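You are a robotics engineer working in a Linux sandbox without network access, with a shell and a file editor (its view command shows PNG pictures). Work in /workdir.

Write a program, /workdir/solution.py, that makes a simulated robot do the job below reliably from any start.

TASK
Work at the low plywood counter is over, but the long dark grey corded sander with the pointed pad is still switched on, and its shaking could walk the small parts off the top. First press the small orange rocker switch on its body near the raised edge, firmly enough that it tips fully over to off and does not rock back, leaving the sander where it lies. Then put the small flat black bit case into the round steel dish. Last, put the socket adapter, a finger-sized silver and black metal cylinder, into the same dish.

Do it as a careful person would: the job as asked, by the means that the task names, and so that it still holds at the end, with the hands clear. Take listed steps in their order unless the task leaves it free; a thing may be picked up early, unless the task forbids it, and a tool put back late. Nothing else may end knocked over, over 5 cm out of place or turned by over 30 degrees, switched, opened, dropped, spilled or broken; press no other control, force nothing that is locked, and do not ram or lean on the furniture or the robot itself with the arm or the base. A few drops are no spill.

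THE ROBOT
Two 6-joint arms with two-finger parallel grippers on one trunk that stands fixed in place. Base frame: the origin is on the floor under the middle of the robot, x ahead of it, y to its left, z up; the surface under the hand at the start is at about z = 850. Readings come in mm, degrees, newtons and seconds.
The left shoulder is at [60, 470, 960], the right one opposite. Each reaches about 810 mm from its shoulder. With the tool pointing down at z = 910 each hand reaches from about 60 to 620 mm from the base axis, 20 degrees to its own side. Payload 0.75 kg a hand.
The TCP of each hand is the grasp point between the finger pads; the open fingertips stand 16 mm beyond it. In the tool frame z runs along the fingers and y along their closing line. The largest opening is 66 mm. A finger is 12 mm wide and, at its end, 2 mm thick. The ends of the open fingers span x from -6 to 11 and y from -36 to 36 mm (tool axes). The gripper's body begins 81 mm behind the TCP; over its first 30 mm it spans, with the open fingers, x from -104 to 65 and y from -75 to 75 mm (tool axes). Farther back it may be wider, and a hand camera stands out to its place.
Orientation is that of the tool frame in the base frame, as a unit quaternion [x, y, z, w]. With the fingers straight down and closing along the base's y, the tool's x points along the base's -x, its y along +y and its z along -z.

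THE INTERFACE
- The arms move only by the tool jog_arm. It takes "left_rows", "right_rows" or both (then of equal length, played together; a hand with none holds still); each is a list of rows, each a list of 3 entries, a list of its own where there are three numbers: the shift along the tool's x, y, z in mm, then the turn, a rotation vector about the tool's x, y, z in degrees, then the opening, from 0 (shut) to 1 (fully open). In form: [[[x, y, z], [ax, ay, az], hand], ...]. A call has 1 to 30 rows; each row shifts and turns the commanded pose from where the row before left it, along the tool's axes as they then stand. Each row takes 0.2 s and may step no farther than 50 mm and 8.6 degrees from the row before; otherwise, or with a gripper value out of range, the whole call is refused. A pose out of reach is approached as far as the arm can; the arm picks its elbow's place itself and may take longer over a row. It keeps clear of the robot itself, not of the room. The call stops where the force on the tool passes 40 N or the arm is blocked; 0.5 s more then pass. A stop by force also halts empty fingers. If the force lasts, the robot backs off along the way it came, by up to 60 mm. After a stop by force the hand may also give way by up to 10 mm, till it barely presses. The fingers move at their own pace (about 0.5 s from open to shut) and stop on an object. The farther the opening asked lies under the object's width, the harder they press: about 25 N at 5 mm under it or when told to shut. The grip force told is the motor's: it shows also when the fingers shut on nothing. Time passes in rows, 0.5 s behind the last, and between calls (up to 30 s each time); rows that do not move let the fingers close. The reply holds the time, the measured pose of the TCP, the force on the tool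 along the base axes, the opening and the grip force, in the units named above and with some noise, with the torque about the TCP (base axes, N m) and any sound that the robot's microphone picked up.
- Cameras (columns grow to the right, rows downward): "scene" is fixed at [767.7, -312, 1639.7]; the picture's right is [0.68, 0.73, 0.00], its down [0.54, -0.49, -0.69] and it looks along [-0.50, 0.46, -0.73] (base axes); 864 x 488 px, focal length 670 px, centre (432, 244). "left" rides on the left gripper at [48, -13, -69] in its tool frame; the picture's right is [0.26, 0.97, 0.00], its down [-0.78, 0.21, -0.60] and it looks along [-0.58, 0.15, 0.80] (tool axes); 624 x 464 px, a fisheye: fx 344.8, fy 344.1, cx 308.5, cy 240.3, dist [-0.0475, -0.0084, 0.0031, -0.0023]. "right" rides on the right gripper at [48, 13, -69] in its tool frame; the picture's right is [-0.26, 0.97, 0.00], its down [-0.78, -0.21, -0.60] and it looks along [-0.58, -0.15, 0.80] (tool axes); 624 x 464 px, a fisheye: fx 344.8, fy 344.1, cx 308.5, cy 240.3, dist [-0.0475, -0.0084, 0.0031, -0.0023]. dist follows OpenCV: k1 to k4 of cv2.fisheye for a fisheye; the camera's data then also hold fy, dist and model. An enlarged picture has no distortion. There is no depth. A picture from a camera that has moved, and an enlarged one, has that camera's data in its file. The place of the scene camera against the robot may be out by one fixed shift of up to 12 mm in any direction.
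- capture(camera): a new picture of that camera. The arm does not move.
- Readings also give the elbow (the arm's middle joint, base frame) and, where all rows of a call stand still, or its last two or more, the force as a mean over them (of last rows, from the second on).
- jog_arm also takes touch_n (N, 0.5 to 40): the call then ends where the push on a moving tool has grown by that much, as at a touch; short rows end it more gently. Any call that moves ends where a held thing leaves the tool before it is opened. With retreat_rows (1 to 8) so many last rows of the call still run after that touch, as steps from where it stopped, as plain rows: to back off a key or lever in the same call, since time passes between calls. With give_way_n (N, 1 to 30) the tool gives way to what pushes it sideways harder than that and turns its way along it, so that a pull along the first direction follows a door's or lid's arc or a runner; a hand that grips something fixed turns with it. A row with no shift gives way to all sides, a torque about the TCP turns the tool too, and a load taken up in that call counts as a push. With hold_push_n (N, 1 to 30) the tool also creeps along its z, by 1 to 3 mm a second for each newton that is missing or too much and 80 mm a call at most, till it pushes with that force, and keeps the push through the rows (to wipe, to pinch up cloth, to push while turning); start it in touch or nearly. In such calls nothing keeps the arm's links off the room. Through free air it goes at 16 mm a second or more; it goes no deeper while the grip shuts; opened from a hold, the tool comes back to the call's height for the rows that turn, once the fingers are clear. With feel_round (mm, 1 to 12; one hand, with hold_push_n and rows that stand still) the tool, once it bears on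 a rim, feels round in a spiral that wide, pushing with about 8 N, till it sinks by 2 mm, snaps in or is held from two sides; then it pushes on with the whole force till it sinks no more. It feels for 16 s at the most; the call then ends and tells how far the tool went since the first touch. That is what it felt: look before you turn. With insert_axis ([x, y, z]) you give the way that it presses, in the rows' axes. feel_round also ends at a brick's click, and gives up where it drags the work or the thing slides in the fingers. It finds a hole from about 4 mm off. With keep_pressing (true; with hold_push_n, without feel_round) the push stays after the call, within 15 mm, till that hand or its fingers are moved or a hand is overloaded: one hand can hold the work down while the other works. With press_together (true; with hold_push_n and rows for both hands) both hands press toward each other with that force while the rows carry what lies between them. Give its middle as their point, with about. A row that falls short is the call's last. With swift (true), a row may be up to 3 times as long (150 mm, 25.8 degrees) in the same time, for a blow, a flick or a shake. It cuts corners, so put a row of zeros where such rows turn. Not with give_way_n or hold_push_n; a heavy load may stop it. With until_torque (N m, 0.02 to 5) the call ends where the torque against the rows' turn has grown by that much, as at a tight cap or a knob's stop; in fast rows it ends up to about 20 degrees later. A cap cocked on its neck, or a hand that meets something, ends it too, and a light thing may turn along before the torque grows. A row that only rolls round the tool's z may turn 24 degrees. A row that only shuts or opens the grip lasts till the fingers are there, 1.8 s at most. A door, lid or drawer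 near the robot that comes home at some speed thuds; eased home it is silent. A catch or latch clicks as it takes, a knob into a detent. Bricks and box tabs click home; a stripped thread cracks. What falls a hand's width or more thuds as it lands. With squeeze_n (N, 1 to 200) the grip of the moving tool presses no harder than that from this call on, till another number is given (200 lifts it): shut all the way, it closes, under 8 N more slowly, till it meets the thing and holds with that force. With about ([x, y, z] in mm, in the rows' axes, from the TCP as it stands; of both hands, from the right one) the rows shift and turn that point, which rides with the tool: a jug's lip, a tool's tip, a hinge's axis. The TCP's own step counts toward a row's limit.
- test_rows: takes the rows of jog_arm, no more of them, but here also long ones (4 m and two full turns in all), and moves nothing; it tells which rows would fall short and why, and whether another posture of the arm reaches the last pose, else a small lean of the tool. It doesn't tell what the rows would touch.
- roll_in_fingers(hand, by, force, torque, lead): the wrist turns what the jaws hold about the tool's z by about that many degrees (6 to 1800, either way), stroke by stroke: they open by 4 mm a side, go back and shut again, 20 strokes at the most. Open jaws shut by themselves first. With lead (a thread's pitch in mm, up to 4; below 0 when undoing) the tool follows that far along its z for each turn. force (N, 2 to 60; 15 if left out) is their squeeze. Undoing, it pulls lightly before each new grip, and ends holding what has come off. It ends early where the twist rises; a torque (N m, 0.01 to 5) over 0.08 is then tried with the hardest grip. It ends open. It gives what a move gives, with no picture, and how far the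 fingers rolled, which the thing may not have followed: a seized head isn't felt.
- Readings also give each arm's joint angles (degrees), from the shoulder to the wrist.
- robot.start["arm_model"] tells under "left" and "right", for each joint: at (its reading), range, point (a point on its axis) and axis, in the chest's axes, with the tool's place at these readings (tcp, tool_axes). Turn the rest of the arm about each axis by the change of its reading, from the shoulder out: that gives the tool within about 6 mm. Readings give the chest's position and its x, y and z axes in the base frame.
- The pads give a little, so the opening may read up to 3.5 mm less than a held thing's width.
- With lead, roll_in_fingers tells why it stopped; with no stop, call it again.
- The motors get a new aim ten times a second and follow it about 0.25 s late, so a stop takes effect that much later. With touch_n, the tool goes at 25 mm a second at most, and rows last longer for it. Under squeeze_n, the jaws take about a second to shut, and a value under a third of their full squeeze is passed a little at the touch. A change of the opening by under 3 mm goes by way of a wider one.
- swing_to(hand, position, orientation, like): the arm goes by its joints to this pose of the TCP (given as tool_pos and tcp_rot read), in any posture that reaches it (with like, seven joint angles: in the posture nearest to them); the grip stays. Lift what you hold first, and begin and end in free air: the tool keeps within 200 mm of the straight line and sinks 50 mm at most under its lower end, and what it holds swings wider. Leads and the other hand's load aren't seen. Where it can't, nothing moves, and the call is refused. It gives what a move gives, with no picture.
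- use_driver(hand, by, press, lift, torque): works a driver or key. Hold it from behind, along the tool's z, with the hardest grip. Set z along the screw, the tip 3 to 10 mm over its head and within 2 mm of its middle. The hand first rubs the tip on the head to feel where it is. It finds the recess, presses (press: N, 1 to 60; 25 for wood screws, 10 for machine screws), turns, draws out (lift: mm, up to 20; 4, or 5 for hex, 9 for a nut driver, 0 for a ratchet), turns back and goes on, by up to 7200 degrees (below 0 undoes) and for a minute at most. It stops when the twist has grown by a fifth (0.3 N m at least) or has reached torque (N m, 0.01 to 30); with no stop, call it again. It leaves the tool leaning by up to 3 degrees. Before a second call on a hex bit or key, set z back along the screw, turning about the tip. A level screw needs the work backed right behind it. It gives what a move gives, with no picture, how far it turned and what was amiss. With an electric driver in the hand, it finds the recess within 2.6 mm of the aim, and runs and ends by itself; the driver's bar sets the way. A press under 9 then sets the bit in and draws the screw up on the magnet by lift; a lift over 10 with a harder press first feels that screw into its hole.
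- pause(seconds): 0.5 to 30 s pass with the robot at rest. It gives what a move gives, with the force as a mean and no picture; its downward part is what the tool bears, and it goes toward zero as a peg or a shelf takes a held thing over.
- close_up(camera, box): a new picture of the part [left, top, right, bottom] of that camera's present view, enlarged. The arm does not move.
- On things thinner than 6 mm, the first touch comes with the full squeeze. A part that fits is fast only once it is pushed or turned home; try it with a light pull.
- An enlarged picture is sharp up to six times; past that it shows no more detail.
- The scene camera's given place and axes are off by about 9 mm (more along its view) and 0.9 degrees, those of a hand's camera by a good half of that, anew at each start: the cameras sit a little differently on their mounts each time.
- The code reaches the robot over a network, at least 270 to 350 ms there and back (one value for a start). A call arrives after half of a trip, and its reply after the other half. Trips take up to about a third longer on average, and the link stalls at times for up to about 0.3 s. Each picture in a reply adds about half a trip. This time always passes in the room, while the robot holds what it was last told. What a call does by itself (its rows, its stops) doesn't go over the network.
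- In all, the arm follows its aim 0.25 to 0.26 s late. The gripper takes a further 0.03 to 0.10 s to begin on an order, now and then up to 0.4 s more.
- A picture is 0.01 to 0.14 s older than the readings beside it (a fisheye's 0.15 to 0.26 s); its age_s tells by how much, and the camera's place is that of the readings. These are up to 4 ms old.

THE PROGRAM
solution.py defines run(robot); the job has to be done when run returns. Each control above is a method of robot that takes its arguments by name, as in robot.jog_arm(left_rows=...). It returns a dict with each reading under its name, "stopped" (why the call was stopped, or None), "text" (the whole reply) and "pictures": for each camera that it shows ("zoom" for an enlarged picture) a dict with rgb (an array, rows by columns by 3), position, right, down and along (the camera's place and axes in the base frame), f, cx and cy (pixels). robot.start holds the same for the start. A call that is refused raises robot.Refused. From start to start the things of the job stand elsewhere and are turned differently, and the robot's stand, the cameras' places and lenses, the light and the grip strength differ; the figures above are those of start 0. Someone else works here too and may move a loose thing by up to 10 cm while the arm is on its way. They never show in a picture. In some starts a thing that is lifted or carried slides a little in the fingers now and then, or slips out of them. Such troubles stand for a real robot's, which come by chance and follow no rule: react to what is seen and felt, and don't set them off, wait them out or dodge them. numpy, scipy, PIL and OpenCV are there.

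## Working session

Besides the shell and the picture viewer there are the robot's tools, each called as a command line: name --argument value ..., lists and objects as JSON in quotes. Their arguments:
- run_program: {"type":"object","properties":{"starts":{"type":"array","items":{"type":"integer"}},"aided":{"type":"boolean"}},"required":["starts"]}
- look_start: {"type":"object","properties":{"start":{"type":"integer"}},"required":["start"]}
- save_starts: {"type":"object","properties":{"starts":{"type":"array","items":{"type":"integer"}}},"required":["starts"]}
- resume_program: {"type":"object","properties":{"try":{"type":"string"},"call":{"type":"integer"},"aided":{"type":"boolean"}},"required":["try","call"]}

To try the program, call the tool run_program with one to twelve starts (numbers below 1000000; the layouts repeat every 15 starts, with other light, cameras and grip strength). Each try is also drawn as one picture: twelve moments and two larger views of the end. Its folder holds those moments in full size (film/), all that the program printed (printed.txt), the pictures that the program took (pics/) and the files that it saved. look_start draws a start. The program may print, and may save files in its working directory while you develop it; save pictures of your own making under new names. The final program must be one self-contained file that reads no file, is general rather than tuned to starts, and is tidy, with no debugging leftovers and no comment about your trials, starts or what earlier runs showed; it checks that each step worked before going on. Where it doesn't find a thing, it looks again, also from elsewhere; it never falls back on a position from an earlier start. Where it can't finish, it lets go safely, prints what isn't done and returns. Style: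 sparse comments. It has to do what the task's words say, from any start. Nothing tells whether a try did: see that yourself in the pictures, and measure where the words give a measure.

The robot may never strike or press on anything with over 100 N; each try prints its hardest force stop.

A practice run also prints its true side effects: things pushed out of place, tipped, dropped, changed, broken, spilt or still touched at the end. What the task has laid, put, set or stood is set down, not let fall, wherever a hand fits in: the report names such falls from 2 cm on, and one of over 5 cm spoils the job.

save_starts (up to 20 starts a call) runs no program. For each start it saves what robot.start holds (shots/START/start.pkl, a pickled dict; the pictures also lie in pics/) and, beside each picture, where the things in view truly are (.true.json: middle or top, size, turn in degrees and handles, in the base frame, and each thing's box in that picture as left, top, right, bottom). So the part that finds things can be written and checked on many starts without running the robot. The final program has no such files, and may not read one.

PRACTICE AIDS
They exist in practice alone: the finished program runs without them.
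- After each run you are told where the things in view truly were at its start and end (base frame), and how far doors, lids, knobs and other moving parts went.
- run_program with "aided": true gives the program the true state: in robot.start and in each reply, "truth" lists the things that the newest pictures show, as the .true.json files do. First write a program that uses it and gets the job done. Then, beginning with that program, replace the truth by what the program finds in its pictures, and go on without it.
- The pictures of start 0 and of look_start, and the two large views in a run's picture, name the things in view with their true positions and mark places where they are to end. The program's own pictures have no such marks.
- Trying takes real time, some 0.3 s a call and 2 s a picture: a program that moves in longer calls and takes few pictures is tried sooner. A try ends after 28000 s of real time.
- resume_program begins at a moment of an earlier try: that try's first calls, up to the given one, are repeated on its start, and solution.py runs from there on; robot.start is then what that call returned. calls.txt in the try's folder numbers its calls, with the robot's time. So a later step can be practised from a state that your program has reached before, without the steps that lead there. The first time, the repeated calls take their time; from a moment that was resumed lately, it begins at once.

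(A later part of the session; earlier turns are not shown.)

```bash
cd /workdir/runs/002_start0; ls . pics film; cat calls.txt; cut -c1-400 printed.txt
```

```text
.:
calls.txt
film
film.png
log.pkl
pics
printed.txt
solution.py

film:
00_0s.png
01_7s.png
02_7s.png
03_13s.png
04_13s.png
05_14s.png
06_14s.png
07_20s.png
08_20s.png
09_26s.png
10_26s.png
11_30s.png

pics:
000_left.json
000_left.png
000_right.json
000_right.png
000_scene.json
000_scene.png
001_zoom.json
001_zoom.png
002_zoom.json
002_zoom.png
004_left.json
004_left.png
009_left.json
009_left.png
011_left.json
011_left.png
014_left.json
014_left.png
015_scene.json
015_scene.png
1 0.2 s close_up
2 0.7 s close_up
3 2.8 s jog_arm
4 3.2 s capture
5 4.9 s jog_arm
6 6.8 s jog_arm
7 8.3 s jog_arm
8 8.7 s capture
9 10.8 s jog_arm
10 11.2 s capture
11 13.5 s jog_arm
12 13.9 s capture
13 14.4 s capture
14 15.8 s jog_arm
15 16.9 s jog_arm
16 18.0 s jog_arm
17 19.1 s jog_arm
18 20.2 s jog_arm
19 21.3 s jog_arm
20 22.4 s jog_arm
21 23.5 s jog_arm
22 24.6 s jog_arm
23 25.7 s jog_arm
24 26.8 s jog_arm
25 27.9 s jog_arm
26 29.8 s pause
27 30.2 s test_rows
start t: 0.0
left_tool_pos: [297.2, 193.3, 1135.8]
left_tcp_rot: [0.001, 1.0, 0.004, -0.003]
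left_force: [0.1, -0.1, 0.7]
left_torque: [0.02, -0.02, 0.02]
left_grip_width: 66.0
left_gripper_force: 0.0
left_joint angles: [49.4, 3.4, 0.0, 71.1, 0.0, 106.1, 49.3]
left_elbow: [111.0, 411.0, 1255.9]
right_tool_pos: [284.8, -54.3, 1086.5]
right_tcp_rot: [-0.001, 1.0, -0.006, -0.003]
right_force: [-0.3, 1.4, 0.5]
right_torque: [-0.1, 0.0, 0.0]
right_grip_width: 66.0
right_gripper_force: 0.0
right_joint angles: [61.6, 26.5, 0.0, 47.1, 0.1, 107.2, 61.4]
right_elbow: [148.8, -305.1, 1201.9]
chest position: [-0.1, -0.1, 959.9]
chest axes: [[1.0, -0.0002, 0.0], [0.0002, 1.0, 0.0], [0.0, 0.0, 1.0]] ['scene', 'right', 'left'] ['stopped', 'text', 't', 'left_tool_pos', 'left_tcp_rot', 'left_force', 'left_torque', 'left_grip_width', 'left_gripper_force', 'left_joint angles', 'left_elbow', 'right_tool_pos', 'right_tcp_rot', 'right_force', 'right_torque', 'right_grip_width', 'right_gripper_force', 'right_joint angles', 'right_e
z1 11.90 times; it has an f, cx and cy of its own ['zoom'] ['stopped', 'text', '11.90 times; it has an f, cx and cy of its own', 'truth', 'pictures']
z2 6.75 times; it has an f, cx and cy of its own ['zoom'] ['stopped', 'text', '6.75 times; it has an f, cx and cy of its own', 'truth', 'pictures']
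shut t: 2.8
left_tool_pos: [297.1, 193.2, 1135.9]
left_tcp_rot: [0.001, 1.0, 0.004, -0.003]
left_force: [-1.0, 2.3, -2.0]
left_mean force: [-1.19, 2.21, -1.81]
left_torque: [-0.08, 0.04, -0.01]
left_grip_width: 0.0
left_gripper_force: 19.7
left_joint angles: [49.4, 3.5, 0.0, 71.1, 0.0, 106.1, 49.3]
left_elbow: [110.0, 411.0, 1255.8]
right_tool_pos: [284.9, -53.8, 1086.4]
right_tcp_rot: [-0.001, 1.0, -0.004, -0.004]
right_force: [5.3, 8.2, 5.2]
right_mean force: [4.06, 7.71, 5.56]
right_torque: [-0.28, 0.03, -0.01]
right_grip_width: 66.0
right_gripper_force: 0.0
right_joint angles: [61.6, 26.5, 0.0, 47.2, 0.1, 107.0, 61.4]
right_elbow: [148.8, -305.1, 1201.9]
left joints allow a turn about the tool's z of: [220.0, -120.0]
chest position: [-0.1, -0.1, 959.9]
chest axes: [[1.0, 0.0, 0.0], [0.0, 1.0, 0.0], [0.0, 0.0, 1.0]] [] ['stopped', 'text', 't', 'left_tool_pos', 'left_tcp_rot', 'left_force', 'left_mean force', 'left_torque', 'left_grip_width', 'left_gripper_force', 'left_joint angles', 'left_elbow', 'right_tool_pos', 'right_tcp_rot', 'right_force', 'right_mean force', 'right_torque', 'right_grip_width', 'right_gripper_force', 'right_joint angles', 
cap taken ['left'] ['stopped', 'text', 'taken', 'truth', 'pictures']
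still {'t': 4.9, 'stopped': None, 'left_tool_pos': [297.1, 193.2, 1136.0], 'left_tcp_rot': [0.001, 1.0, 0.004, -0.003], 'left_force': [-1.3, 1.7, -0.9], 'left_grip_width': 0.0, 'left_gripper_force': 19.1} [] 
mv {'t': 6.8, 'stopped': None, 'left_tool_pos': [454.2, 208.9, 1136.3], 'left_tcp_rot': [0.0, 1.0, 0.002, -0.003], 'left_force': [-13.7, 9.3, -8.6], 'left_grip_width': 0.0, 'left_gripper_force': 19.7} [] 
still {'t': 8.3, 'stopped': None, 'left_tool_pos': [454.4, 208.9, 1136.4], 'left_tcp_rot': [0.0, 1.0, 0.001, -0.002], 'left_force': [-13.1, 8.0, -7.0], 'left_grip_width': 0.0, 'left_gripper_force': 19.4} [] 
cap {'t': None, 'stopped': None, 'left_tool_pos': None, 'left_tcp_rot': None, 'left_force': None, 'left_grip_width': None, 'left_gripper_force': None} ['left'] 
mv {'t': 10.8, 'stopped': None, 'left_tool_pos': [458.8, 207.6, 1021.2], 'left_tcp_rot': [0.0, 1.0, 0.01, -0.016], 'left_force': [23.5, -15.5, 7.1], 'left_grip_width': 0.0, 'left_gripper_force': 19.8} [] 
cap {'t': None, 'stopped': None, 'left_tool_pos': None, 'left_tcp_rot': None, 'left_force': None, 'left_grip_width': None, 'left_gripper_force': None} ['left'] 
mv {'t': 13.5, 'stopped': None, 'left_tool_pos': [456.5, 209.1, 964.2], 'left_tcp_rot': [0.0, 1.0, 0.008, -0.013], 'left_force': [18.2, -11.8, 3.8], 'left_grip_width': 0.0, 'left_gripper_force': 19.6} [] 
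cap {'t': None, 'stopped': None, 'left_tool_pos': None, 'left_tcp_rot': None, 'left_force': None, 'left_grip_width': None, 'left_gripper_force': None} ['left'] 
cap {'t': None, 'stopped': None, 'left_tool_pos': None, 'left_tcp_rot': None, 'left_force': None, 'left_grip_width': None, 'left_gripper_force': None} ['scene'] 
mv1 {'t': 15.8, 'stopped': None, 'left_tool_pos': [455.4, 210.0, 962.5], 'left_tcp_rot': [0.001, 1.0, 0.01, -0.015], 'left_force': [19.3, -13.3, 2.3], 'left_grip_width': 0.0, 'left_gripper_force': 19.7} [] 
mv1 {'t': 16.9, 'stopped': None, 'left_tool_pos': [455.6, 212.0, 961.0], 'left_tcp_rot': [0.001, 1.0, 0.009, -0.016], 'left_force': [19.9, -14.7, 2.7], 'left_grip_width': 0.0, 'left_gripper_force': 19.7} [] 
mv1 {'t': 18.0, 'stopped': None, 'left_tool_pos': [455.3, 213.6, 960.9], 'left_tcp_rot': [0.001, 1.0, 0.009, -0.016], 'left_force': [21.2, -13.9, 3.1], 'left_grip_width': 0.0, 'left_gripper_force': 19.2} [] 
mv1 {'t': 19.1, 'stopped': None, 'left_tool_pos': [456.0, 216.0, 961.1], 'left_tcp_rot': [0.0, 1.0, 0.009, -0.016], 'left_force': [20.4, -13.5, 3.0], 'left_grip_width': 0.0, 'left_gripper_force': 19.9} [] 
mv2 {'t': 20.2, 'stopped': None, 'left_tool_pos': [456.2, 216.0, 961.2], 'left_tcp_rot': [0.0, 1.0, 0.009, -0.015], 'left_force': [18.8, -10.4, 2.0], 'left_grip_width': 0.0, 'left_gripper_force': 19.7} [] 
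mv2 {'t': 21.3, 'stopped': None, 'left_tool_pos': [454.7, 214.3, 961.4], 'left_tcp_rot': [0.001, 1.0, 0.009, -0.015], 'left_force': [1.9, -0.3, -4.6], 'left_grip_width': 0.0, 'left_gripper_force': 19.4} [] 
mv2 {'t': 22.4, 'stopped': None, 'left_tool_pos': [454.3, 213.3, 961.9], 'left_tcp_rot': [0.002, 1.0, 0.009, -0.015], 'left_force': [-1.3, 0.7, -6.5], 'left_grip_width': 0.0, 'left_gripper_force': 19.7} [] 
mv2 {'t': 23.5, 'stopped': None, 'left_tool_pos': [453.6, 211.4, 963.1], 'left_tcp_rot': [0.002, 1.0, 0.008, -0.014], 'left_force': [-6.8, 5.6, -8.2], 'left_grip_width': 0.0, 'left_gripper_force': 19.3} [] 
mv3 {'t': 24.6, 'stopped': None, 'left_tool_pos': [453.5, 211.5, 964.4], 'left_tcp_rot': [0.002, 1.0, 0.009, -0.014], 'left_force': [-6.9, 4.5, -8.2], 'left_grip_width': 0.0, 'left_gripper_force': 19.5} [] 
mv3 {'t': 25.7, 'stopped': None, 'left_tool_pos': [453.7, 211.3, 966.5], 'left_tcp_rot': [0.002, 1.0, 0.008, -0.014], 'left_force': [-5.6, 5.0, -8.4], 'left_grip_width': 0.0, 'left_gripper_force': 19.4} [] 
mv3 {'t': 26.8, 'stopped': None, 'left_tool_pos': [453.6, 211.1, 968.5], 'left_tcp_rot': [0.002, 1.0, 0.008, -0.014], 'left_force': [-5.6, 4.4, -8.1], 'left_grip_width': 0.0, 'left_gripper_force': 19.9} [] 
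mv3 {'t': 27.9, 'stopped': None, 'left_tool_pos': [454.0, 211.0, 970.3], 'left_tcp_rot': [0.002, 1.0, 0.008, -0.013], 'left_force': [-7.0, 3.9, -7.9], 'left_grip_width': 0.0, 'left_gripper_force': 19.9} [] 
pause {'t': 29.8, 'stopped': None, 'left_tool_pos': [454.3, 210.5, 971.6], 'left_tcp_rot': [0.002, 1.0, 0.008, -0.013], 'left_force': [-4.9, 3.6, -7.5], 'left_grip_width': 0.0, 'left_gripper_force': 19.6} [] 
{'stopped': None, 'text': 'left hand would fall short: row 1 (row 1: the arm is stretched; short by 98.0 mm and 0.0 degrees; no clear posture reaches the last pose from here)', 'left hand would fall short': 'row 1 (row 1: the arm is stretched; short by 98.0 mm and 0.0 degrees; no clear posture reaches the last pose from here)', 'truth': [{'name': 'detail sander switch', 'centre': [531.0, 220.0, 89
```

View /workdir/runs/002_start0/film.png

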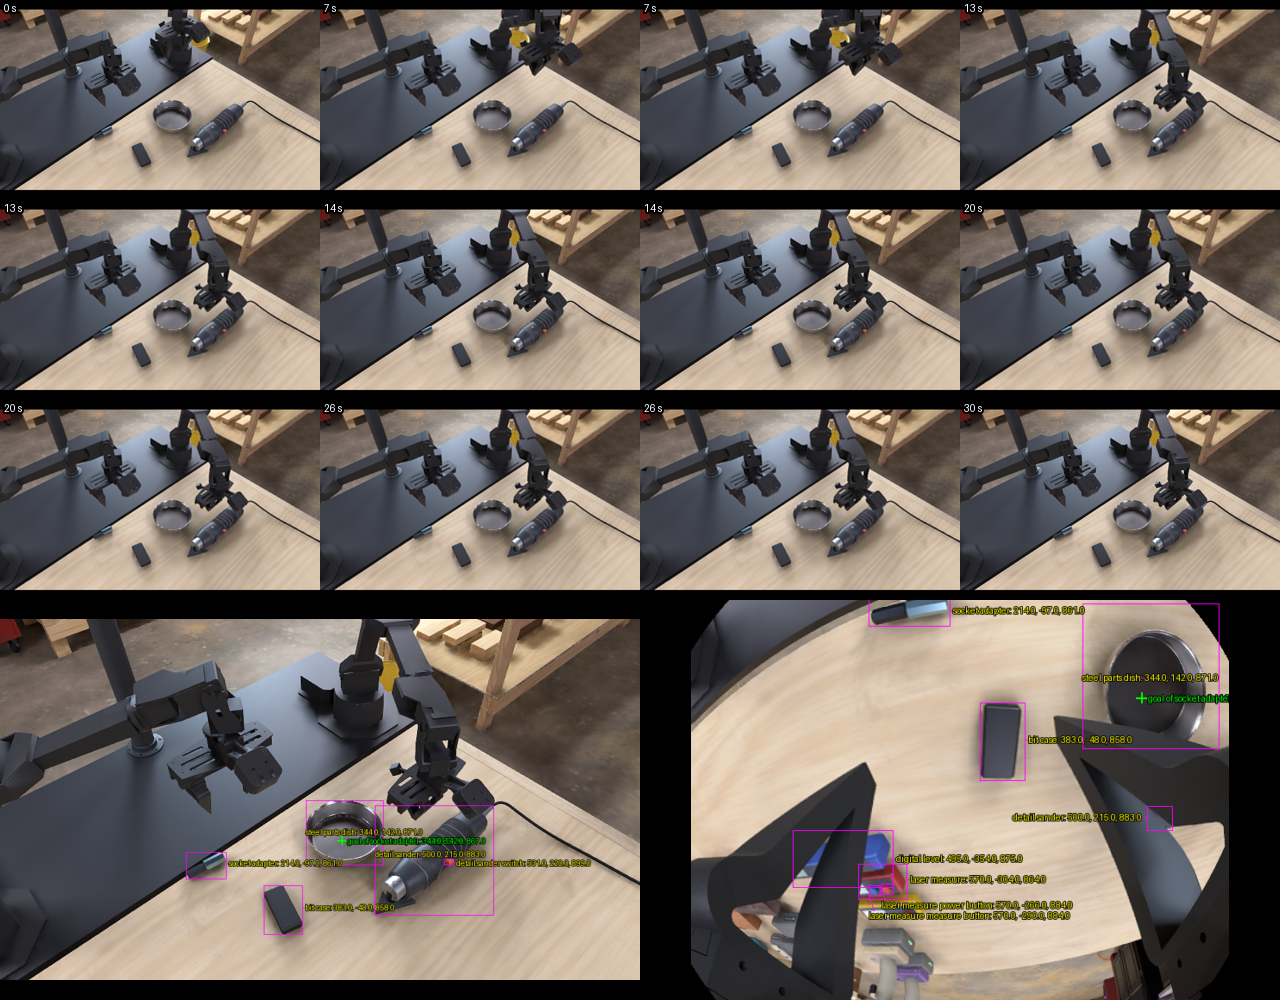

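```bash
cd /workdir/runs/002_start0; python3 -c "
import pickle
L=pickle.load(open('log.pkl','rb'))
for i in (6,9): print(L[i][1]['text'],'\n')
print(L[1][1]['pictures']['zoom'].keys(), {k:v for k,v in L[2][1]['pictures']['zoom'].items() if k!='rgb'}, L[2][1]['pictures']['zoom']['rgb'].shape, L[1][1]['pictures']['zoom']['rgb'].shape)
print(L[12][1]['truth'])
"; python3 -c "
import cv2,numpy as np
a=[cv2.imread('pics/'+n+'.png') for n in ['001_zoom','002_zoom','004_left','009_left','011_left','014_left']]
a=[cv2.resize(x,(624,464)) if x.shape[:2]!=(464,624) else x for x in a]
cv2.imwrite('/workdir/dev/v.png',np.vstack([np.hstack(a[:3]),np.hstack(a[3:])]))"
```

```text
t: 6.8
left_tool_pos: [454.2, 208.9, 1136.3]
left_tcp_rot: [0.0, 1.0, 0.002, -0.003]
left_force: [-13.7, 9.3, -8.6]
left_torque: [-0.07, -0.28, 0.1]
left_grip_width: 0.0
left_gripper_force: 19.7
left_joint angles: [33.5, 37.4, 0.0, 17.2, 0.0, 125.8, 33.5]
left_elbow: [251.0, 343.0, 1161.8]
left hand out of reach, approached as far as the arm can: row 5 (row 5: joint 5 at its end (1 is at the shoulder); short by 41.0 mm and 0.0 degrees)
right_tool_pos: [284.8, -53.9, 1086.1]
right_tcp_rot: [-0.001, 1.0, -0.005, -0.004]
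right_force: [3.0, 6.9, 3.7]
right_torque: [-0.23, 0.01, -0.02]
right_grip_width: 66.0
right_gripper_force: 0.1
right_joint angles: [61.6, 26.5, 0.0, 47.2, 0.1, 106.9, 61.4]
right_elbow: [148.8, -305.1, 1201.9]
left joints allow a turn about the tool's z of: [200.0, -140.0]
chest position: [-0.1, -0.1, 959.9]
chest axes: [[1.0, 0.0, 0.0], [0.0, 1.0, 0.0], [0.0, 0.0, 1.0]] 

t: 10.8
left_tool_pos: [458.8, 207.6, 1021.2]
left_tcp_rot: [0.0, 1.0, 0.01, -0.016]
left_force: [23.5, -15.5, 7.1]
left_torque: [0.2, 0.21, 0.06]
left_grip_width: 0.0
left_gripper_force: 19.8
left_joint angles: [33.3, 26.2, 0.0, 60.4, 0.1, 95.6, 33.3]
left_elbow: [214.9, 368.2, 1203.0]
right_tool_pos: [284.8, -53.9, 1085.9]
right_tcp_rot: [-0.001, 1.0, -0.005, -0.004]
right_force: [5.3, 10.3, 6.3]
right_torque: [-0.23, 0.04, -0.04]
right_grip_width: 66.0
right_gripper_force: 0.1
right_joint angles: [61.6, 26.5, 0.0, 47.3, 0.1, 106.9, 61.4]
right_elbow: [148.8, -305.1, 1201.9]
left joints allow a turn about the tool's z of: [200.0, -140.0]
chest position: [-0.1, -0.1, 959.9]
chest axes: [[1.0, 0.0, 0.0], [0.0, 1.0, 0.0], [0.0, 0.0, 1.0]] 

dict_keys(['position', 'right', 'down', 'along', 'f', 'cx', 'cy', 'age_s', 'rgb']) {'position': array([ 249.1,  180.4, 1205.2]), 'right': array([-0.2543,  0.967 ,  0.0116]), 'down': array([0.7804, 0.1981, 0.593 ]), 'along': array([ 0.5712,  0.1599, -0.8051]), 'f': 2327.8, 'cx': 490.2, 'cy': 0.9, 'age_s': 0.205} (624, 624, 3) (488, 864, 3)
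[{'name': 'detail sander switch', 'centre': [531.0, 220.0, 899.0], 'handles': [[534.0, 220.0, 903.0]], 'moves': 'turns', 'axis': [0.0, -1.0, 0.0], 'pivot': [522.0, 220.0, 892.0], 'now': 30.0, 'shut_open': [0.0, 30.0]}, {'name': 'bit case', 'centre': [383.0, -48.0, 858.0], 'size': [90.0, 40.0, 16.0], 'yaw': 164.0, 'tilt': 0, 'foot_top_z': [850.0, 866.0]}, {'name': 'steel parts dish', 'centre': [344.0, 142.0, 871.0], 'size': [150.0, 146.0, 42.0], 'yaw': 107.0, 'tilt': 0, 'foot_top_z': [850.0, 892.0]}, {'name': 'socket adapter', 'centre': [214.0, -97.0, 861.0], 'size': [75.0, 22.0, 22.0], 'yaw': -98.0, 'tilt': 0, 'foot_top_z': [850.0, 872.0]}, {'name': 'detail sander', 'centre': [500.0, 215.0, 883.0], 'size': [300.0, 70.0, 67.0], 'yaw': -90.0, 'tilt': 0, 'foot_top_z': [850.0, 917.0]}, {'name': 'laser measure power button', 'centre': [570.0, -266.0, 884.0], 'moves': 'slides', 'axis': [0.0, 0.0, -1.0], 'now': -0.0, 'shut_open': [0.0, 4.0]}, {'name': 'laser measure measure button', 'centre': [570.0, -290.0, 884.0], 'moves': 'slides', 'axis': [0.0, 0.0, -1.0], 'now': -0.0, 'shut_open': [0.0, 4.0]}, {'name': 'digital level', 'centre': [495.0, -354.0, 875.0], 'size': [240.0, 32.0, 50.0], 'yaw': -90.0, 'tilt': 0, 'foot_top_z': [850.0, 900.0]}, {'name': 'laser measure', 'centre': [570.0, -304.0, 864.0], 'size': [120.0, 48.0, 28.0], 'yaw': -90.0, 'tilt': 0, 'foot_top_z': [850.0, 878.0]}]
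```

View /workdir/dev/v.png

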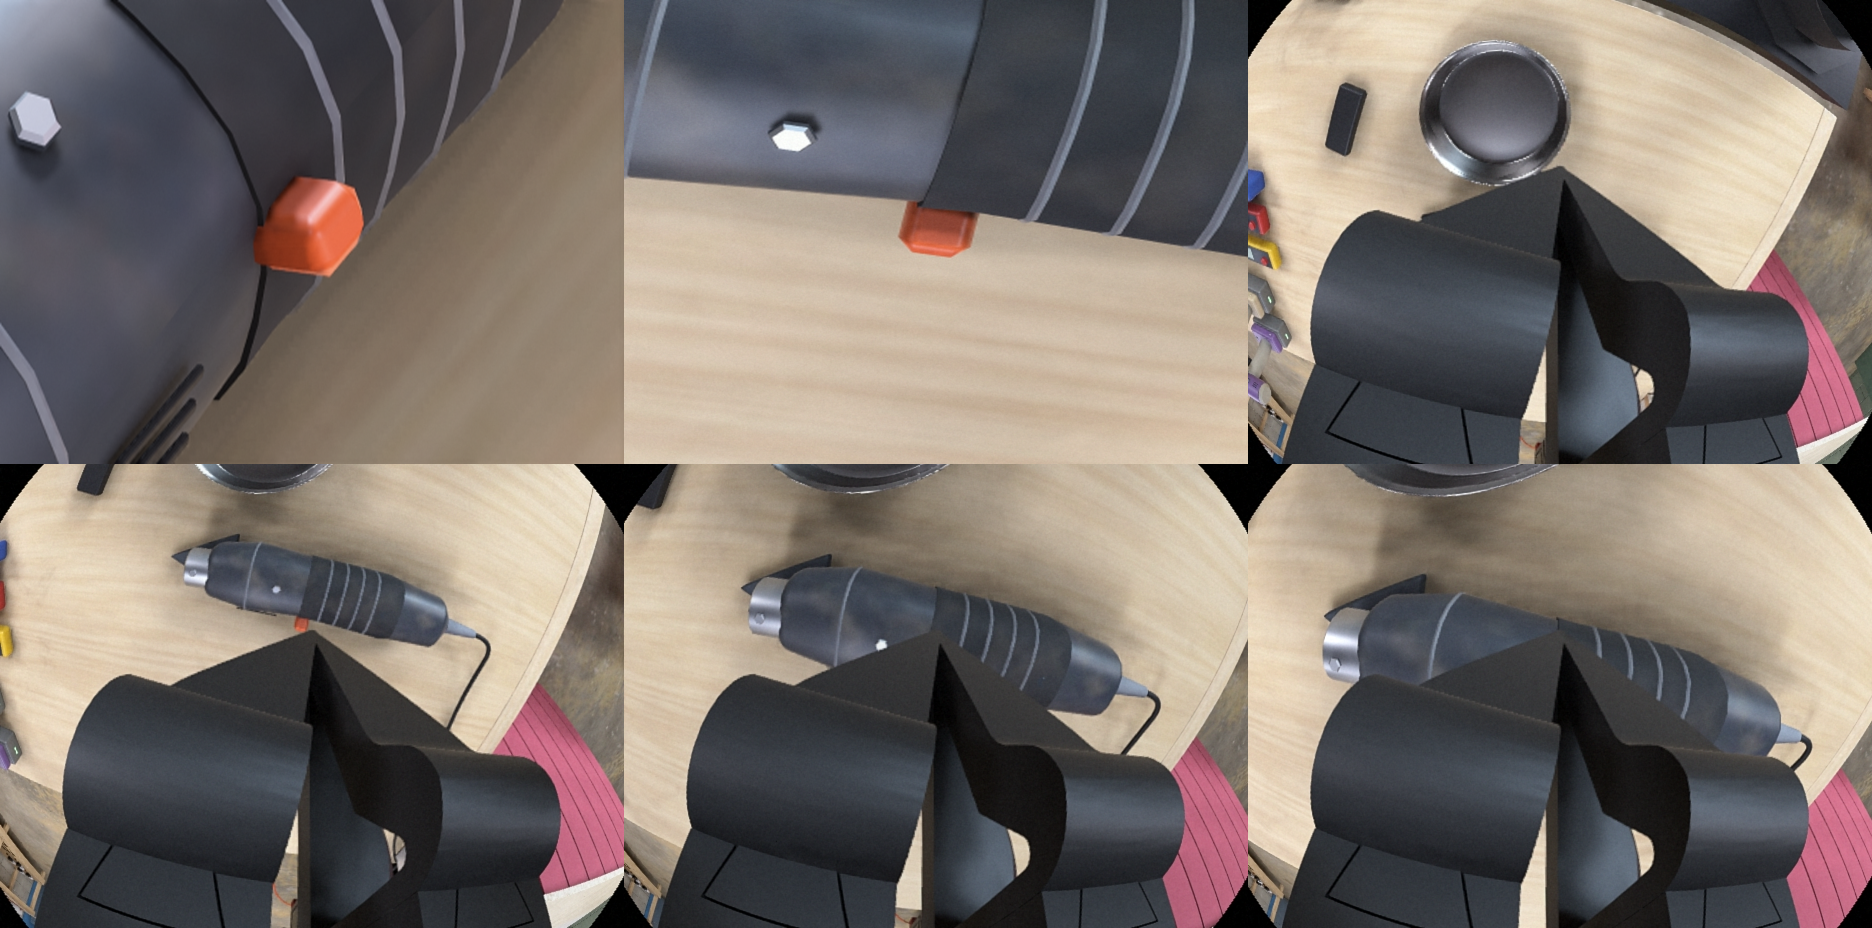

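```bash
cd /workdir; cat > dev/cam.py <<'E'
import numpy as np, cv2, json, pickle
from scipy.spatial.transform import Rotation as Rot
from scipy.optimize import least_squares
def axes(p):
    M=np.array([p['right'],p['down'],p['along']],float).T
    u,_,vt=np.linalg.svd(M); return u@vt
def proj(p,X,R=None,C=None):
    R=axes(p) if R is None else R; C=np.array(p['position']) if C is None else C
    c=(np.atleast_2d(X)-C)@R
    if p.get('model')=='fisheye':
        r=np.hypot(c[:,0],c[:,1])+1e-9; th=np.arctan2(r,c[:,2]); k=p['dist']
        d=th*(1+k[0]*th**2+k[1]*th**4+k[2]*th**6+k[3]*th**8)
        return np.c_[p['cx']+p['f']*d*c[:,0]/r,p['cy']+p['fy']*d*c[:,1]/r]
    return np.c_[p['cx']+p['f']*c[:,0]/c[:,2],p['cy']+p['f']*c[:,1]/c[:,2]]
def corners(t):
    s=np.array(t['size'])/2; R=Rot.from_euler('z',t['yaw'],degrees=True).as_matrix()
    return np.array([[a,b,c] for a in(-1,1) for b in(-1,1) for c in(-1,1)])*s@R.T+t['centre']
E
cat > dev/err.py <<'E'
import sys; sys.path.insert(0,'dev')
from cam import *
np.set_printoptions(precision=1,suppress=True)
for c in('scene','left','right'):
  for i in range(20):
    d=pickle.load(open(f'shots/{i}/start.pkl','rb')); p=d['pictures'][c]
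    T=[t for t in json.load(open(f'shots/{i}/pics/000_{c}.true.json'))['things'] if 'size' in t and 'box' in t]
    if len(T)<3: continue
    R0=axes(p)
    def f(x):
        o=[]
        for t in T:
            u=proj(p,corners(t),Rot.from_rotvec(x[:3],degrees=True).as_matrix()@R0,p['position']+x[3:])
            o+=list(np.r_[u.min(0),u.max(0)]-t['box'])
        return np.r_[o,x[3:]/30]
    s=least_squares(f,np.zeros(6),loss='soft_l1'); s=least_squares(f,s.x,loss='cauchy')
    print(c,i,len(T),s.x,np.median(abs(s.fun)).round(2),p['f'],p['cx'],p['cy'],p.get('dist'))
E
python3 dev/err.py; python3 -c "
import cv2,numpy as np
ims=[cv2.resize(cv2.imread(f'shots/{i}/pics/000_{c}.png'),None,fx=.7,fy=.7,interpolation=cv2.INTER_AREA) for i in (1,2,4,5,7,9,10,13) for c in ('left','right')]
cv2.imwrite('dev/v.png',np.vstack([np.hstack(ims[k:k+4]) for k in (0,4,8,12)]))"
```

```text
scene 0 4 [  3.8   4.1   0.9  65.7 -47.5 -46.8] 2.06 670.4 432.0 244.0 None
scene 1 6 [  0.1  -2.    0.5  12.3 -21.2  66.9] 2.33 670.4 432.0 244.0 None
scene 2 5 [ -53.7  -54.6    5.  -800.9  829.3  334.6] 13.22 651.8 432.0 244.0 None
scene 3 4 [ 0.4 -1.1 -0.6  1.  31.5 10.4] 0.83 660.2 432.0 244.0 None
scene 4 4 [  1.4   2.7   0.8  52.2 -12.    5.7] 1.74 508.2 432.0 244.0 None
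scene 5 4 [  0.4  -0.4  -2.2  13.1 -41.2   3.5] 2.99 522.3 432.0 244.0 None
scene 6 6 [ -1.1   3.3  -0.9  64.3   1.7 -21.3] 2.69 631.8 432.0 244.0 None
scene 7 4 [  1.4   2.2  -2.9  80.2 -41.2  -1.4] 1.37 595.4 432.0 244.0 None
scene 8 4 [ 0.5  1.6  1.1 -0.3 20.7 23. ] 0.69 670.4 432.0 244.0 None
scene 9 4 [   3.3    6.5   -6.   156.2 -111.7  -29.2] 5.21 670.2 432.0 244.0 None
scene 10 6 [-0.1  2.6 -0.6 54.1  1.7 -7. ] 2.83 582.5 432.0 244.0 None
scene 11 5 [ -1.6   2.5   4.4  39.8  71.6 -12.9] 2.39 670.4 432.0 244.0 None
scene 12 3 [  3.6  -3.   -1.3  29.6 -61.1  97.7] 0.44 658.2 432.0 244.0 None
scene 13 4 [  5.1   0.3  -1.8 -18.4 -96.9 -18. ] 0.77 670.4 432.0 244.0 None
scene 14 4 [   3.     9.7   -1.8   39.8  -68.1 -154.4] 1.33 670.4 432.0 244.0 None
scene 15 4 [   8.1    6.4    0.9   83.1 -103.2 -110.4] 1.88 670.4 432.0 244.0 None
scene 16 6 [  0.   -1.7   0.9  25.1   9.5 108.9] 3.63 670.4 432.0 244.0 None
scene 17 4 [ 0.2 -0.5  0.7 -2.5  2.4  2.5] 0.16 636.0 432.0 244.0 None
scene 18 4 [ -0.2  -2.4   0.1  -7.  -19.9  77.8] 1.58 588.0 432.0 244.0 None
scene 19 4 [ 13.  -10.2  -2.2 -39.2 -33.9 480.6] 5.49 633.6 432.0 244.0 None
left 0 5 [  0.2 -10.2   0.5 -57.6 -19.5 -33. ] 1.92 344.8 308.5 240.3 [-0. -0.  0. -0.]
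left 1 5 [ -3.4 -13.5  -4.3 -49.8  33.2 -38.5] 3.43 344.8 308.5 240.3 [-0. -0.  0. -0.]
left 2 5 [-1.  12.8 -1.3 55.3 28.9 70.5] 2.35 344.8 308.5 240.3 [-0. -0.  0. -0.]
left 4 3 [  7.5   5.8   2.3   8.4 -20.3  45. ] 0.68 344.8 308.5 240.3 [-0. -0.  0. -0.]
left 5 4 [ 1.1  6.7 -1.2 39.8 22.2 42.3] 1.33 344.8 308.5 240.3 [-0. -0.  0. -0.]
left 6 5 [ 1.5 -0.4 -6.9 24.  -0.2 24.9] 0.82 344.8 308.5 240.3 [-0. -0.  0. -0.]
left 7 4 [-1.  10.4 -3.4 63.9 34.1 68.5] 2.28 344.8 308.5 240.3 [-0. -0.  0. -0.]
left 10 3 [  9.6  17.3  -1.8 104.5 -58.1  33.4] 1.94 344.8 308.5 240.3 [-0. -0.  0. -0.]
left 16 6 [  2.5  -1.5  -0.9 -26.5 -13.9  33.2] 4.39 344.8 308.5 240.3 [-0. -0.  0. -0.]
left 17 5 [-1.5  2.6 -0.7 11.1 36.8 38.8] 1.82 344.8 308.5 240.3 [-0. -0.  0. -0.]
left 19 3 [ 2.7  1.5  0.4 -4.8 14.  24.6] 0.47 344.8 308.5 240.3 [-0. -0.  0. -0.]
right 0 6 [-3.1 -0.2 -4.5  5.5  3.6  4.2] 2.99 344.8 308.5 240.3 [-0. -0.  0. -0.]
right 1 6 [ -4.7  -8.3  -4.   -9.   21.6 -42.3] 3.27 344.8 308.5 240.3 [-0. -0.  0. -0.]
right 2 6 [  0.9  -4.   -0.1  -3.3  -2.2 -18.8] 0.95 344.8 308.5 240.3 [-0. -0.  0. -0.]
right 3 4 [ -7.2   2.9  -4.6  28.2  23.1 -10.3] 0.94 344.8 308.5 240.3 [-0. -0.  0. -0.]
right 4 4 [  2.7  -0.    1.1  -0.7 -34.9  -6.7] 0.57 344.8 308.5 240.3 [-0. -0.  0. -0.]
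right 5 3 [  4.4  -1.6   2.  -10.8 -17.1 -10.3] 0.36 344.8 308.5 240.3 [-0. -0.  0. -0.]
right 6 4 [-0.6 11.  -1.4 61.9 -2.5 49.4] 3.01 344.8 308.5 240.3 [-0. -0.  0. -0.]
right 7 3 [-3.  -1.3 -0.3 10.6 28.2  2.9] 0.35 344.8 308.5 240.3 [-0. -0.  0. -0.]
right 8 3 [-2.   0.3  1.8 -5.4 -8.1 -2.8] 0.27 344.8 308.5 240.3 [-0. -0.  0. -0.]
right 9 4 [  2.    2.7   1.   -1.3 -13.5  17.8] 0.59 344.8 308.5 240.3 [-0. -0.  0. -0.]
right 10 5 [-3.5  1.3 -1.2  0.7 19.4 -8. ] 1.02 344.8 308.5 240.3 [-0. -0.  0. -0.]
right 11 6 [ -2.1 -10.8   2.  -23.3  -4.1 -28.2] 2.85 344.8 308.5 240.3 [-0. -0.  0. -0.]
right 12 3 [-2.8 -0.9 -4.7 -6.8 35.1 -0.6] 0.23 344.8 308.5 240.3 [-0. -0.  0. -0.]
right 13 4 [ -5.1 -13.7  -3.4 -66.5  43.4 -37.3] 1.85 344.8 308.5 240.3 [-0. -0.  0. -0.]
right 14 4 [  1.4 -14.1   5.5 -61.6 -20.5 -55.4] 3.71 344.8 308.5 240.3 [-0. -0.  0. -0.]
right 15 5 [  1.4  -3.4   0.1 -21.5 -29.2  -6.3] 0.72 344.8 308.5 240.3 [-0. -0.  0. -0.]
right 16 6 [ -1.6  -5.1  -2.1 -13.5  10.4  -3.4] 0.79 344.8 308.5 240.3 [-0. -0.  0. -0.]
right 17 6 [ -1.2  -3.6  -0.2 -20.    3.6   0.4] 0.69 344.8 308.5 240.3 [-0. -0.  0. -0.]
right 18 4 [ -6.8   1.7  -5.   26.9  25.  -12.2] 0.9 344.8 308.5 240.3 [-0. -0.  0. -0.]
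right 19 4 [  0.    0.6  -1.    9.5 -10.7  -2.1] 1.01 344.8 308.5 240.3 [-0. -0.  0. -0.]
```

View /workdir/dev/v.png

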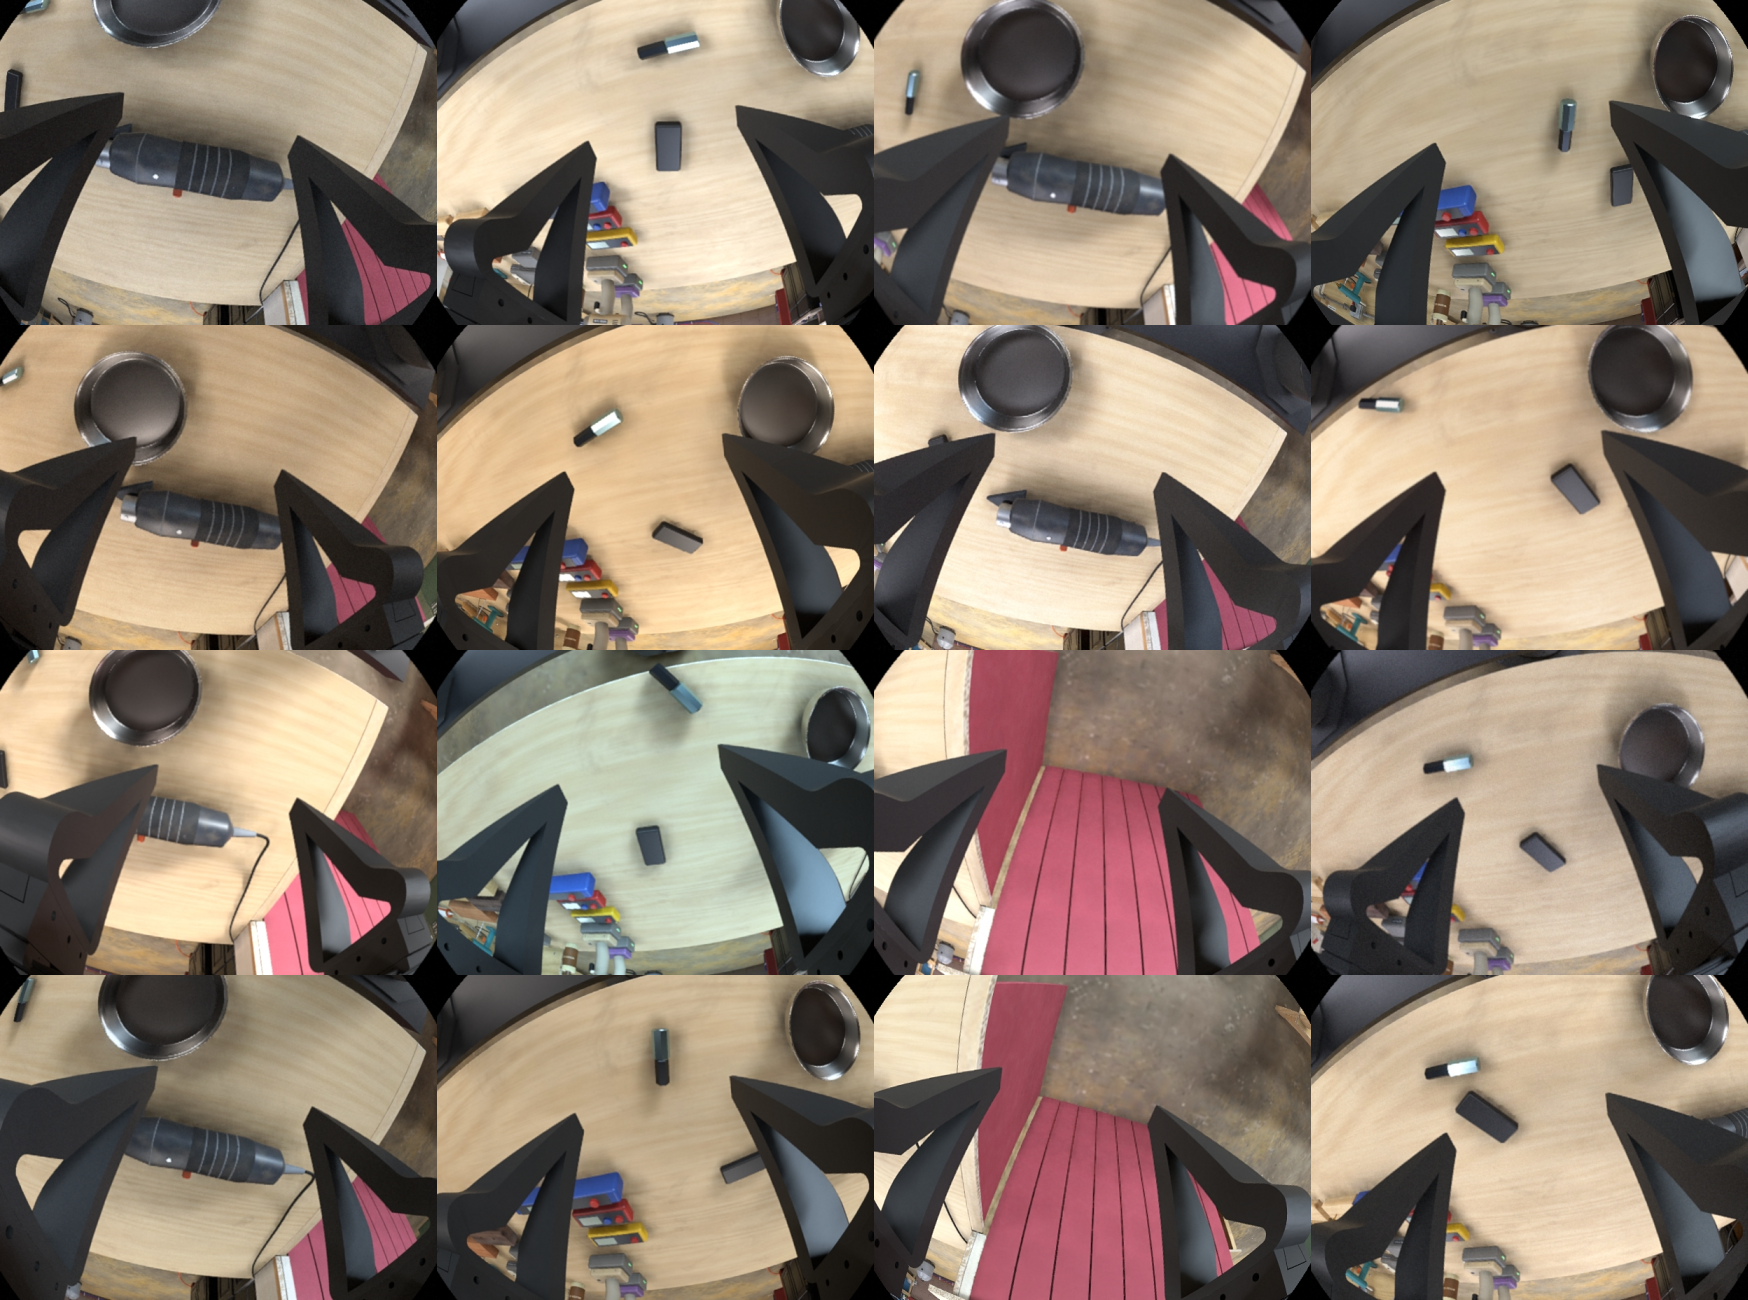

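```bash
cd /workdir; cat > dev/base.py <<'E'
import numpy as np, pickle, cv2
from scipy.spatial.transform import Rotation as Rot
np.set_printoptions(precision=1,suppress=True,linewidth=200)
class Rec:
    def __init__(s,robot):
        s.r=robot; s.start=robot.start; s.Refused=robot.Refused; s.log=[('start',{},robot.start)]
    def __getattr__(s,n):
        f=getattr(s.r,n)
        def g(**k):
            o=f(**k); s.log.append((n,k,o)); return o
        return g
    def save(s): pickle.dump(s.log,open('log.pkl','wb'))
def axes(p):
    M=np.array([p['right'],p['down'],p['along']],float).T
    u,_,vt=np.linalg.svd(M); return u@vt
def proj(p,X):
    c=(np.atleast_2d(X)-p['position'])@axes(p)
    if p.get('model')=='fisheye':
        r=np.hypot(c[:,0],c[:,1])+1e-9; th=np.arctan2(r,c[:,2]); k=p['dist']
        d=th*(1+k[0]*th**2+k[1]*th**4+k[2]*th**6+k[3]*th**8)
        return np.c_[p['cx']+p['f']*d*c[:,0]/r,p['cy']+p['fy']*d*c[:,1]/r]
    return np.c_[p['cx']+p['f']*c[:,0]/c[:,2],p['cy']+p['f']*c[:,1]/c[:,2]]
def down(yaw=0,lean=0,az=0):
    a=np.radians(az)
    return (Rot.from_rotvec(np.radians(lean)*np.array([np.sin(a),-np.cos(a),0]))*Rot.from_euler('z',yaw,degrees=True)).as_matrix()@np.diag([-1.,1,-1])
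class Arm:
    def __init__(s,robot,h):
        s.r=robot; s.h=h; s.read(robot.start); s.pc=s.p.copy(); s.Rc=s.R.copy(); s.g=s.w/66
    def read(s,o):
        s.o=o; s.p=np.array(o[s.h+'_tool_pos']); s.R=Rot.from_quat(o[s.h+'_tcp_rot']).as_matrix(); s.F=np.array(o[s.h+'_force']); s.w=o[s.h+'_grip_width']
    def cmd(s,p,R=None,g=None,step=25,still=0,**k):
        R=s.Rc if R is None else R; p=np.array(p,float)
        if g is not None: s.g=g
        rv=Rot.from_matrix(s.Rc.T@R).as_rotvec(degrees=True); d=p-s.pc
        n=min(30-still,max(1,int(np.ceil(max(np.linalg.norm(d)/step,np.linalg.norm(rv)/6)))))
        rows=[];Rc=s.Rc
        for i in range(n):
            rows.append([list(Rc.T@d/n),list(rv/n),s.g]); Rc=Rc@Rot.from_rotvec(rv/n,degrees=True).as_matrix()
        rows+=[[[0,0,0],[0,0,0],s.g]]*still
        o=s.r.jog_arm(**{s.h+'_rows':rows},**k); s.read(o); s.pc=p; s.Rc=R
        ex=[l for l in o['text'].split('\n') if not l.startswith(('t:','left_','right_','chest','left joints','right joints'))]
        print(len(s.r.log)-1,s.h,'cmd',p,'at',s.p,'e',s.p-p,'er',Rot.from_matrix(s.R@R.T).as_rotvec(degrees=True),'F',s.F,'w',s.w,o['stopped'] or '',ex or '')
        return o
    def goto(s,p,R=None,n=2,**k):
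        p=np.array(p,float); s.cmd(p,R,**k)
        for i in range(n-1): s.cmd(s.pc+p-s.p,still=2)
def zoom(robot,cam,pic,X,w):
    u=proj(pic,X)[0]; H,W=pic['rgb'].shape[:2]; h=w*(H/W if cam=='scene' else 1)
    u=np.clip(u,[w/2,h/2],[W-w/2-1,H-h/2-1])
    return robot.close_up(camera=cam,box=[int(u[0]-w/2),int(u[1]-h/2),int(u[0]+w/2),int(u[1]+h/2)])['pictures']['zoom']
def run(robot):
    r=Rec(robot)
    try: main(r)
    finally: r.save()
E
cat > dev/e1.py <<'E'
def main(r):
    T={t['name']:t for t in r.start['truth']}
    L=Arm(r,'left'); Rr=Arm(r,'right'); sc=r.start['pictures']['scene']
    sw=np.array(T['detail sander switch']['centre'])
    cap=lambda c:r.capture(camera=c)['pictures'][c]
    Rr.goto([330,-200,960],down(0),n=1)
    for g in (1,.6,.3,0):
        Rr.cmd(Rr.pc,g=g,still=2); p=cap('right')
        for s in ((-1,1) if g else (0,)):
            zoom(r,'right',p,Rr.p+Rr.R@[5,s*Rr.w/2,12],104)
    Rr.goto([330,-130,960],down(-40),n=1); zoom(r,'scene',sc,Rr.p+[0,0,50],288)
    Rr.goto([330,-130,960],down(-40,40,-40),n=1); zoom(r,'scene',sc,Rr.p+Rr.R@[0,0,-50],288);zoom(r,'scene',sc,Rr.p+Rr.R@[0,0,-10],144)
    Rr.goto([330,-130,960],down(50,40,-40),n=1); zoom(r,'scene',sc,Rr.p+Rr.R@[0,0,-50],340);zoom(r,'scene',sc,Rr.p+Rr.R@[0,0,-10],144)
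    Rr.goto([300,-250,1020],down(0),n=1,g=1)
    for p,R in [([480,220,1040],down(0)),([540,220,990],down(0)),([540,220,950],down(0)),([540,220,960],down(-45)),([540,220,960],down(-90)),([545,220,970],down(-90,30,-90)),([545,220,970],down(0,30,-90)),([520,220,970],down(60)),([520,220,970],down(120))]:
        L.goto(p,R); pic=cap('left'); zoom(r,'left',pic,sw,140)
    L.goto([400,250,1040],down(0),n=1)
    for p,R in [([344,142,1040],down(0)),([344,142,980],down(0)),([344,142,980],down(-60)),([300,142,980],down(-60))]:
        L.goto(p,R); pic=cap('left')
    L.goto([300,350,1040],down(0),n=1)
    for n in('bit case','socket adapter'):
        c=np.array(T[n]['centre']); y=(T[n]['yaw']+60)%180-60
        zoom(r,'scene',sc,c,144)
        for h in(120,70,40):
            Rr.goto(c+[0,0,h],down(y)); pic=cap('right'); zoom(r,'right',pic,c,300)
        Rr.goto(c+[0,0,120],n=1)
    zoom(r,'scene',sc,T['steel parts dish']['centre'],200)
    zoom(r,'scene',sc,T['detail sander']['centre'],300)
E
cat dev/base.py dev/e1.py > solution.py
```

```text
(no output)
```

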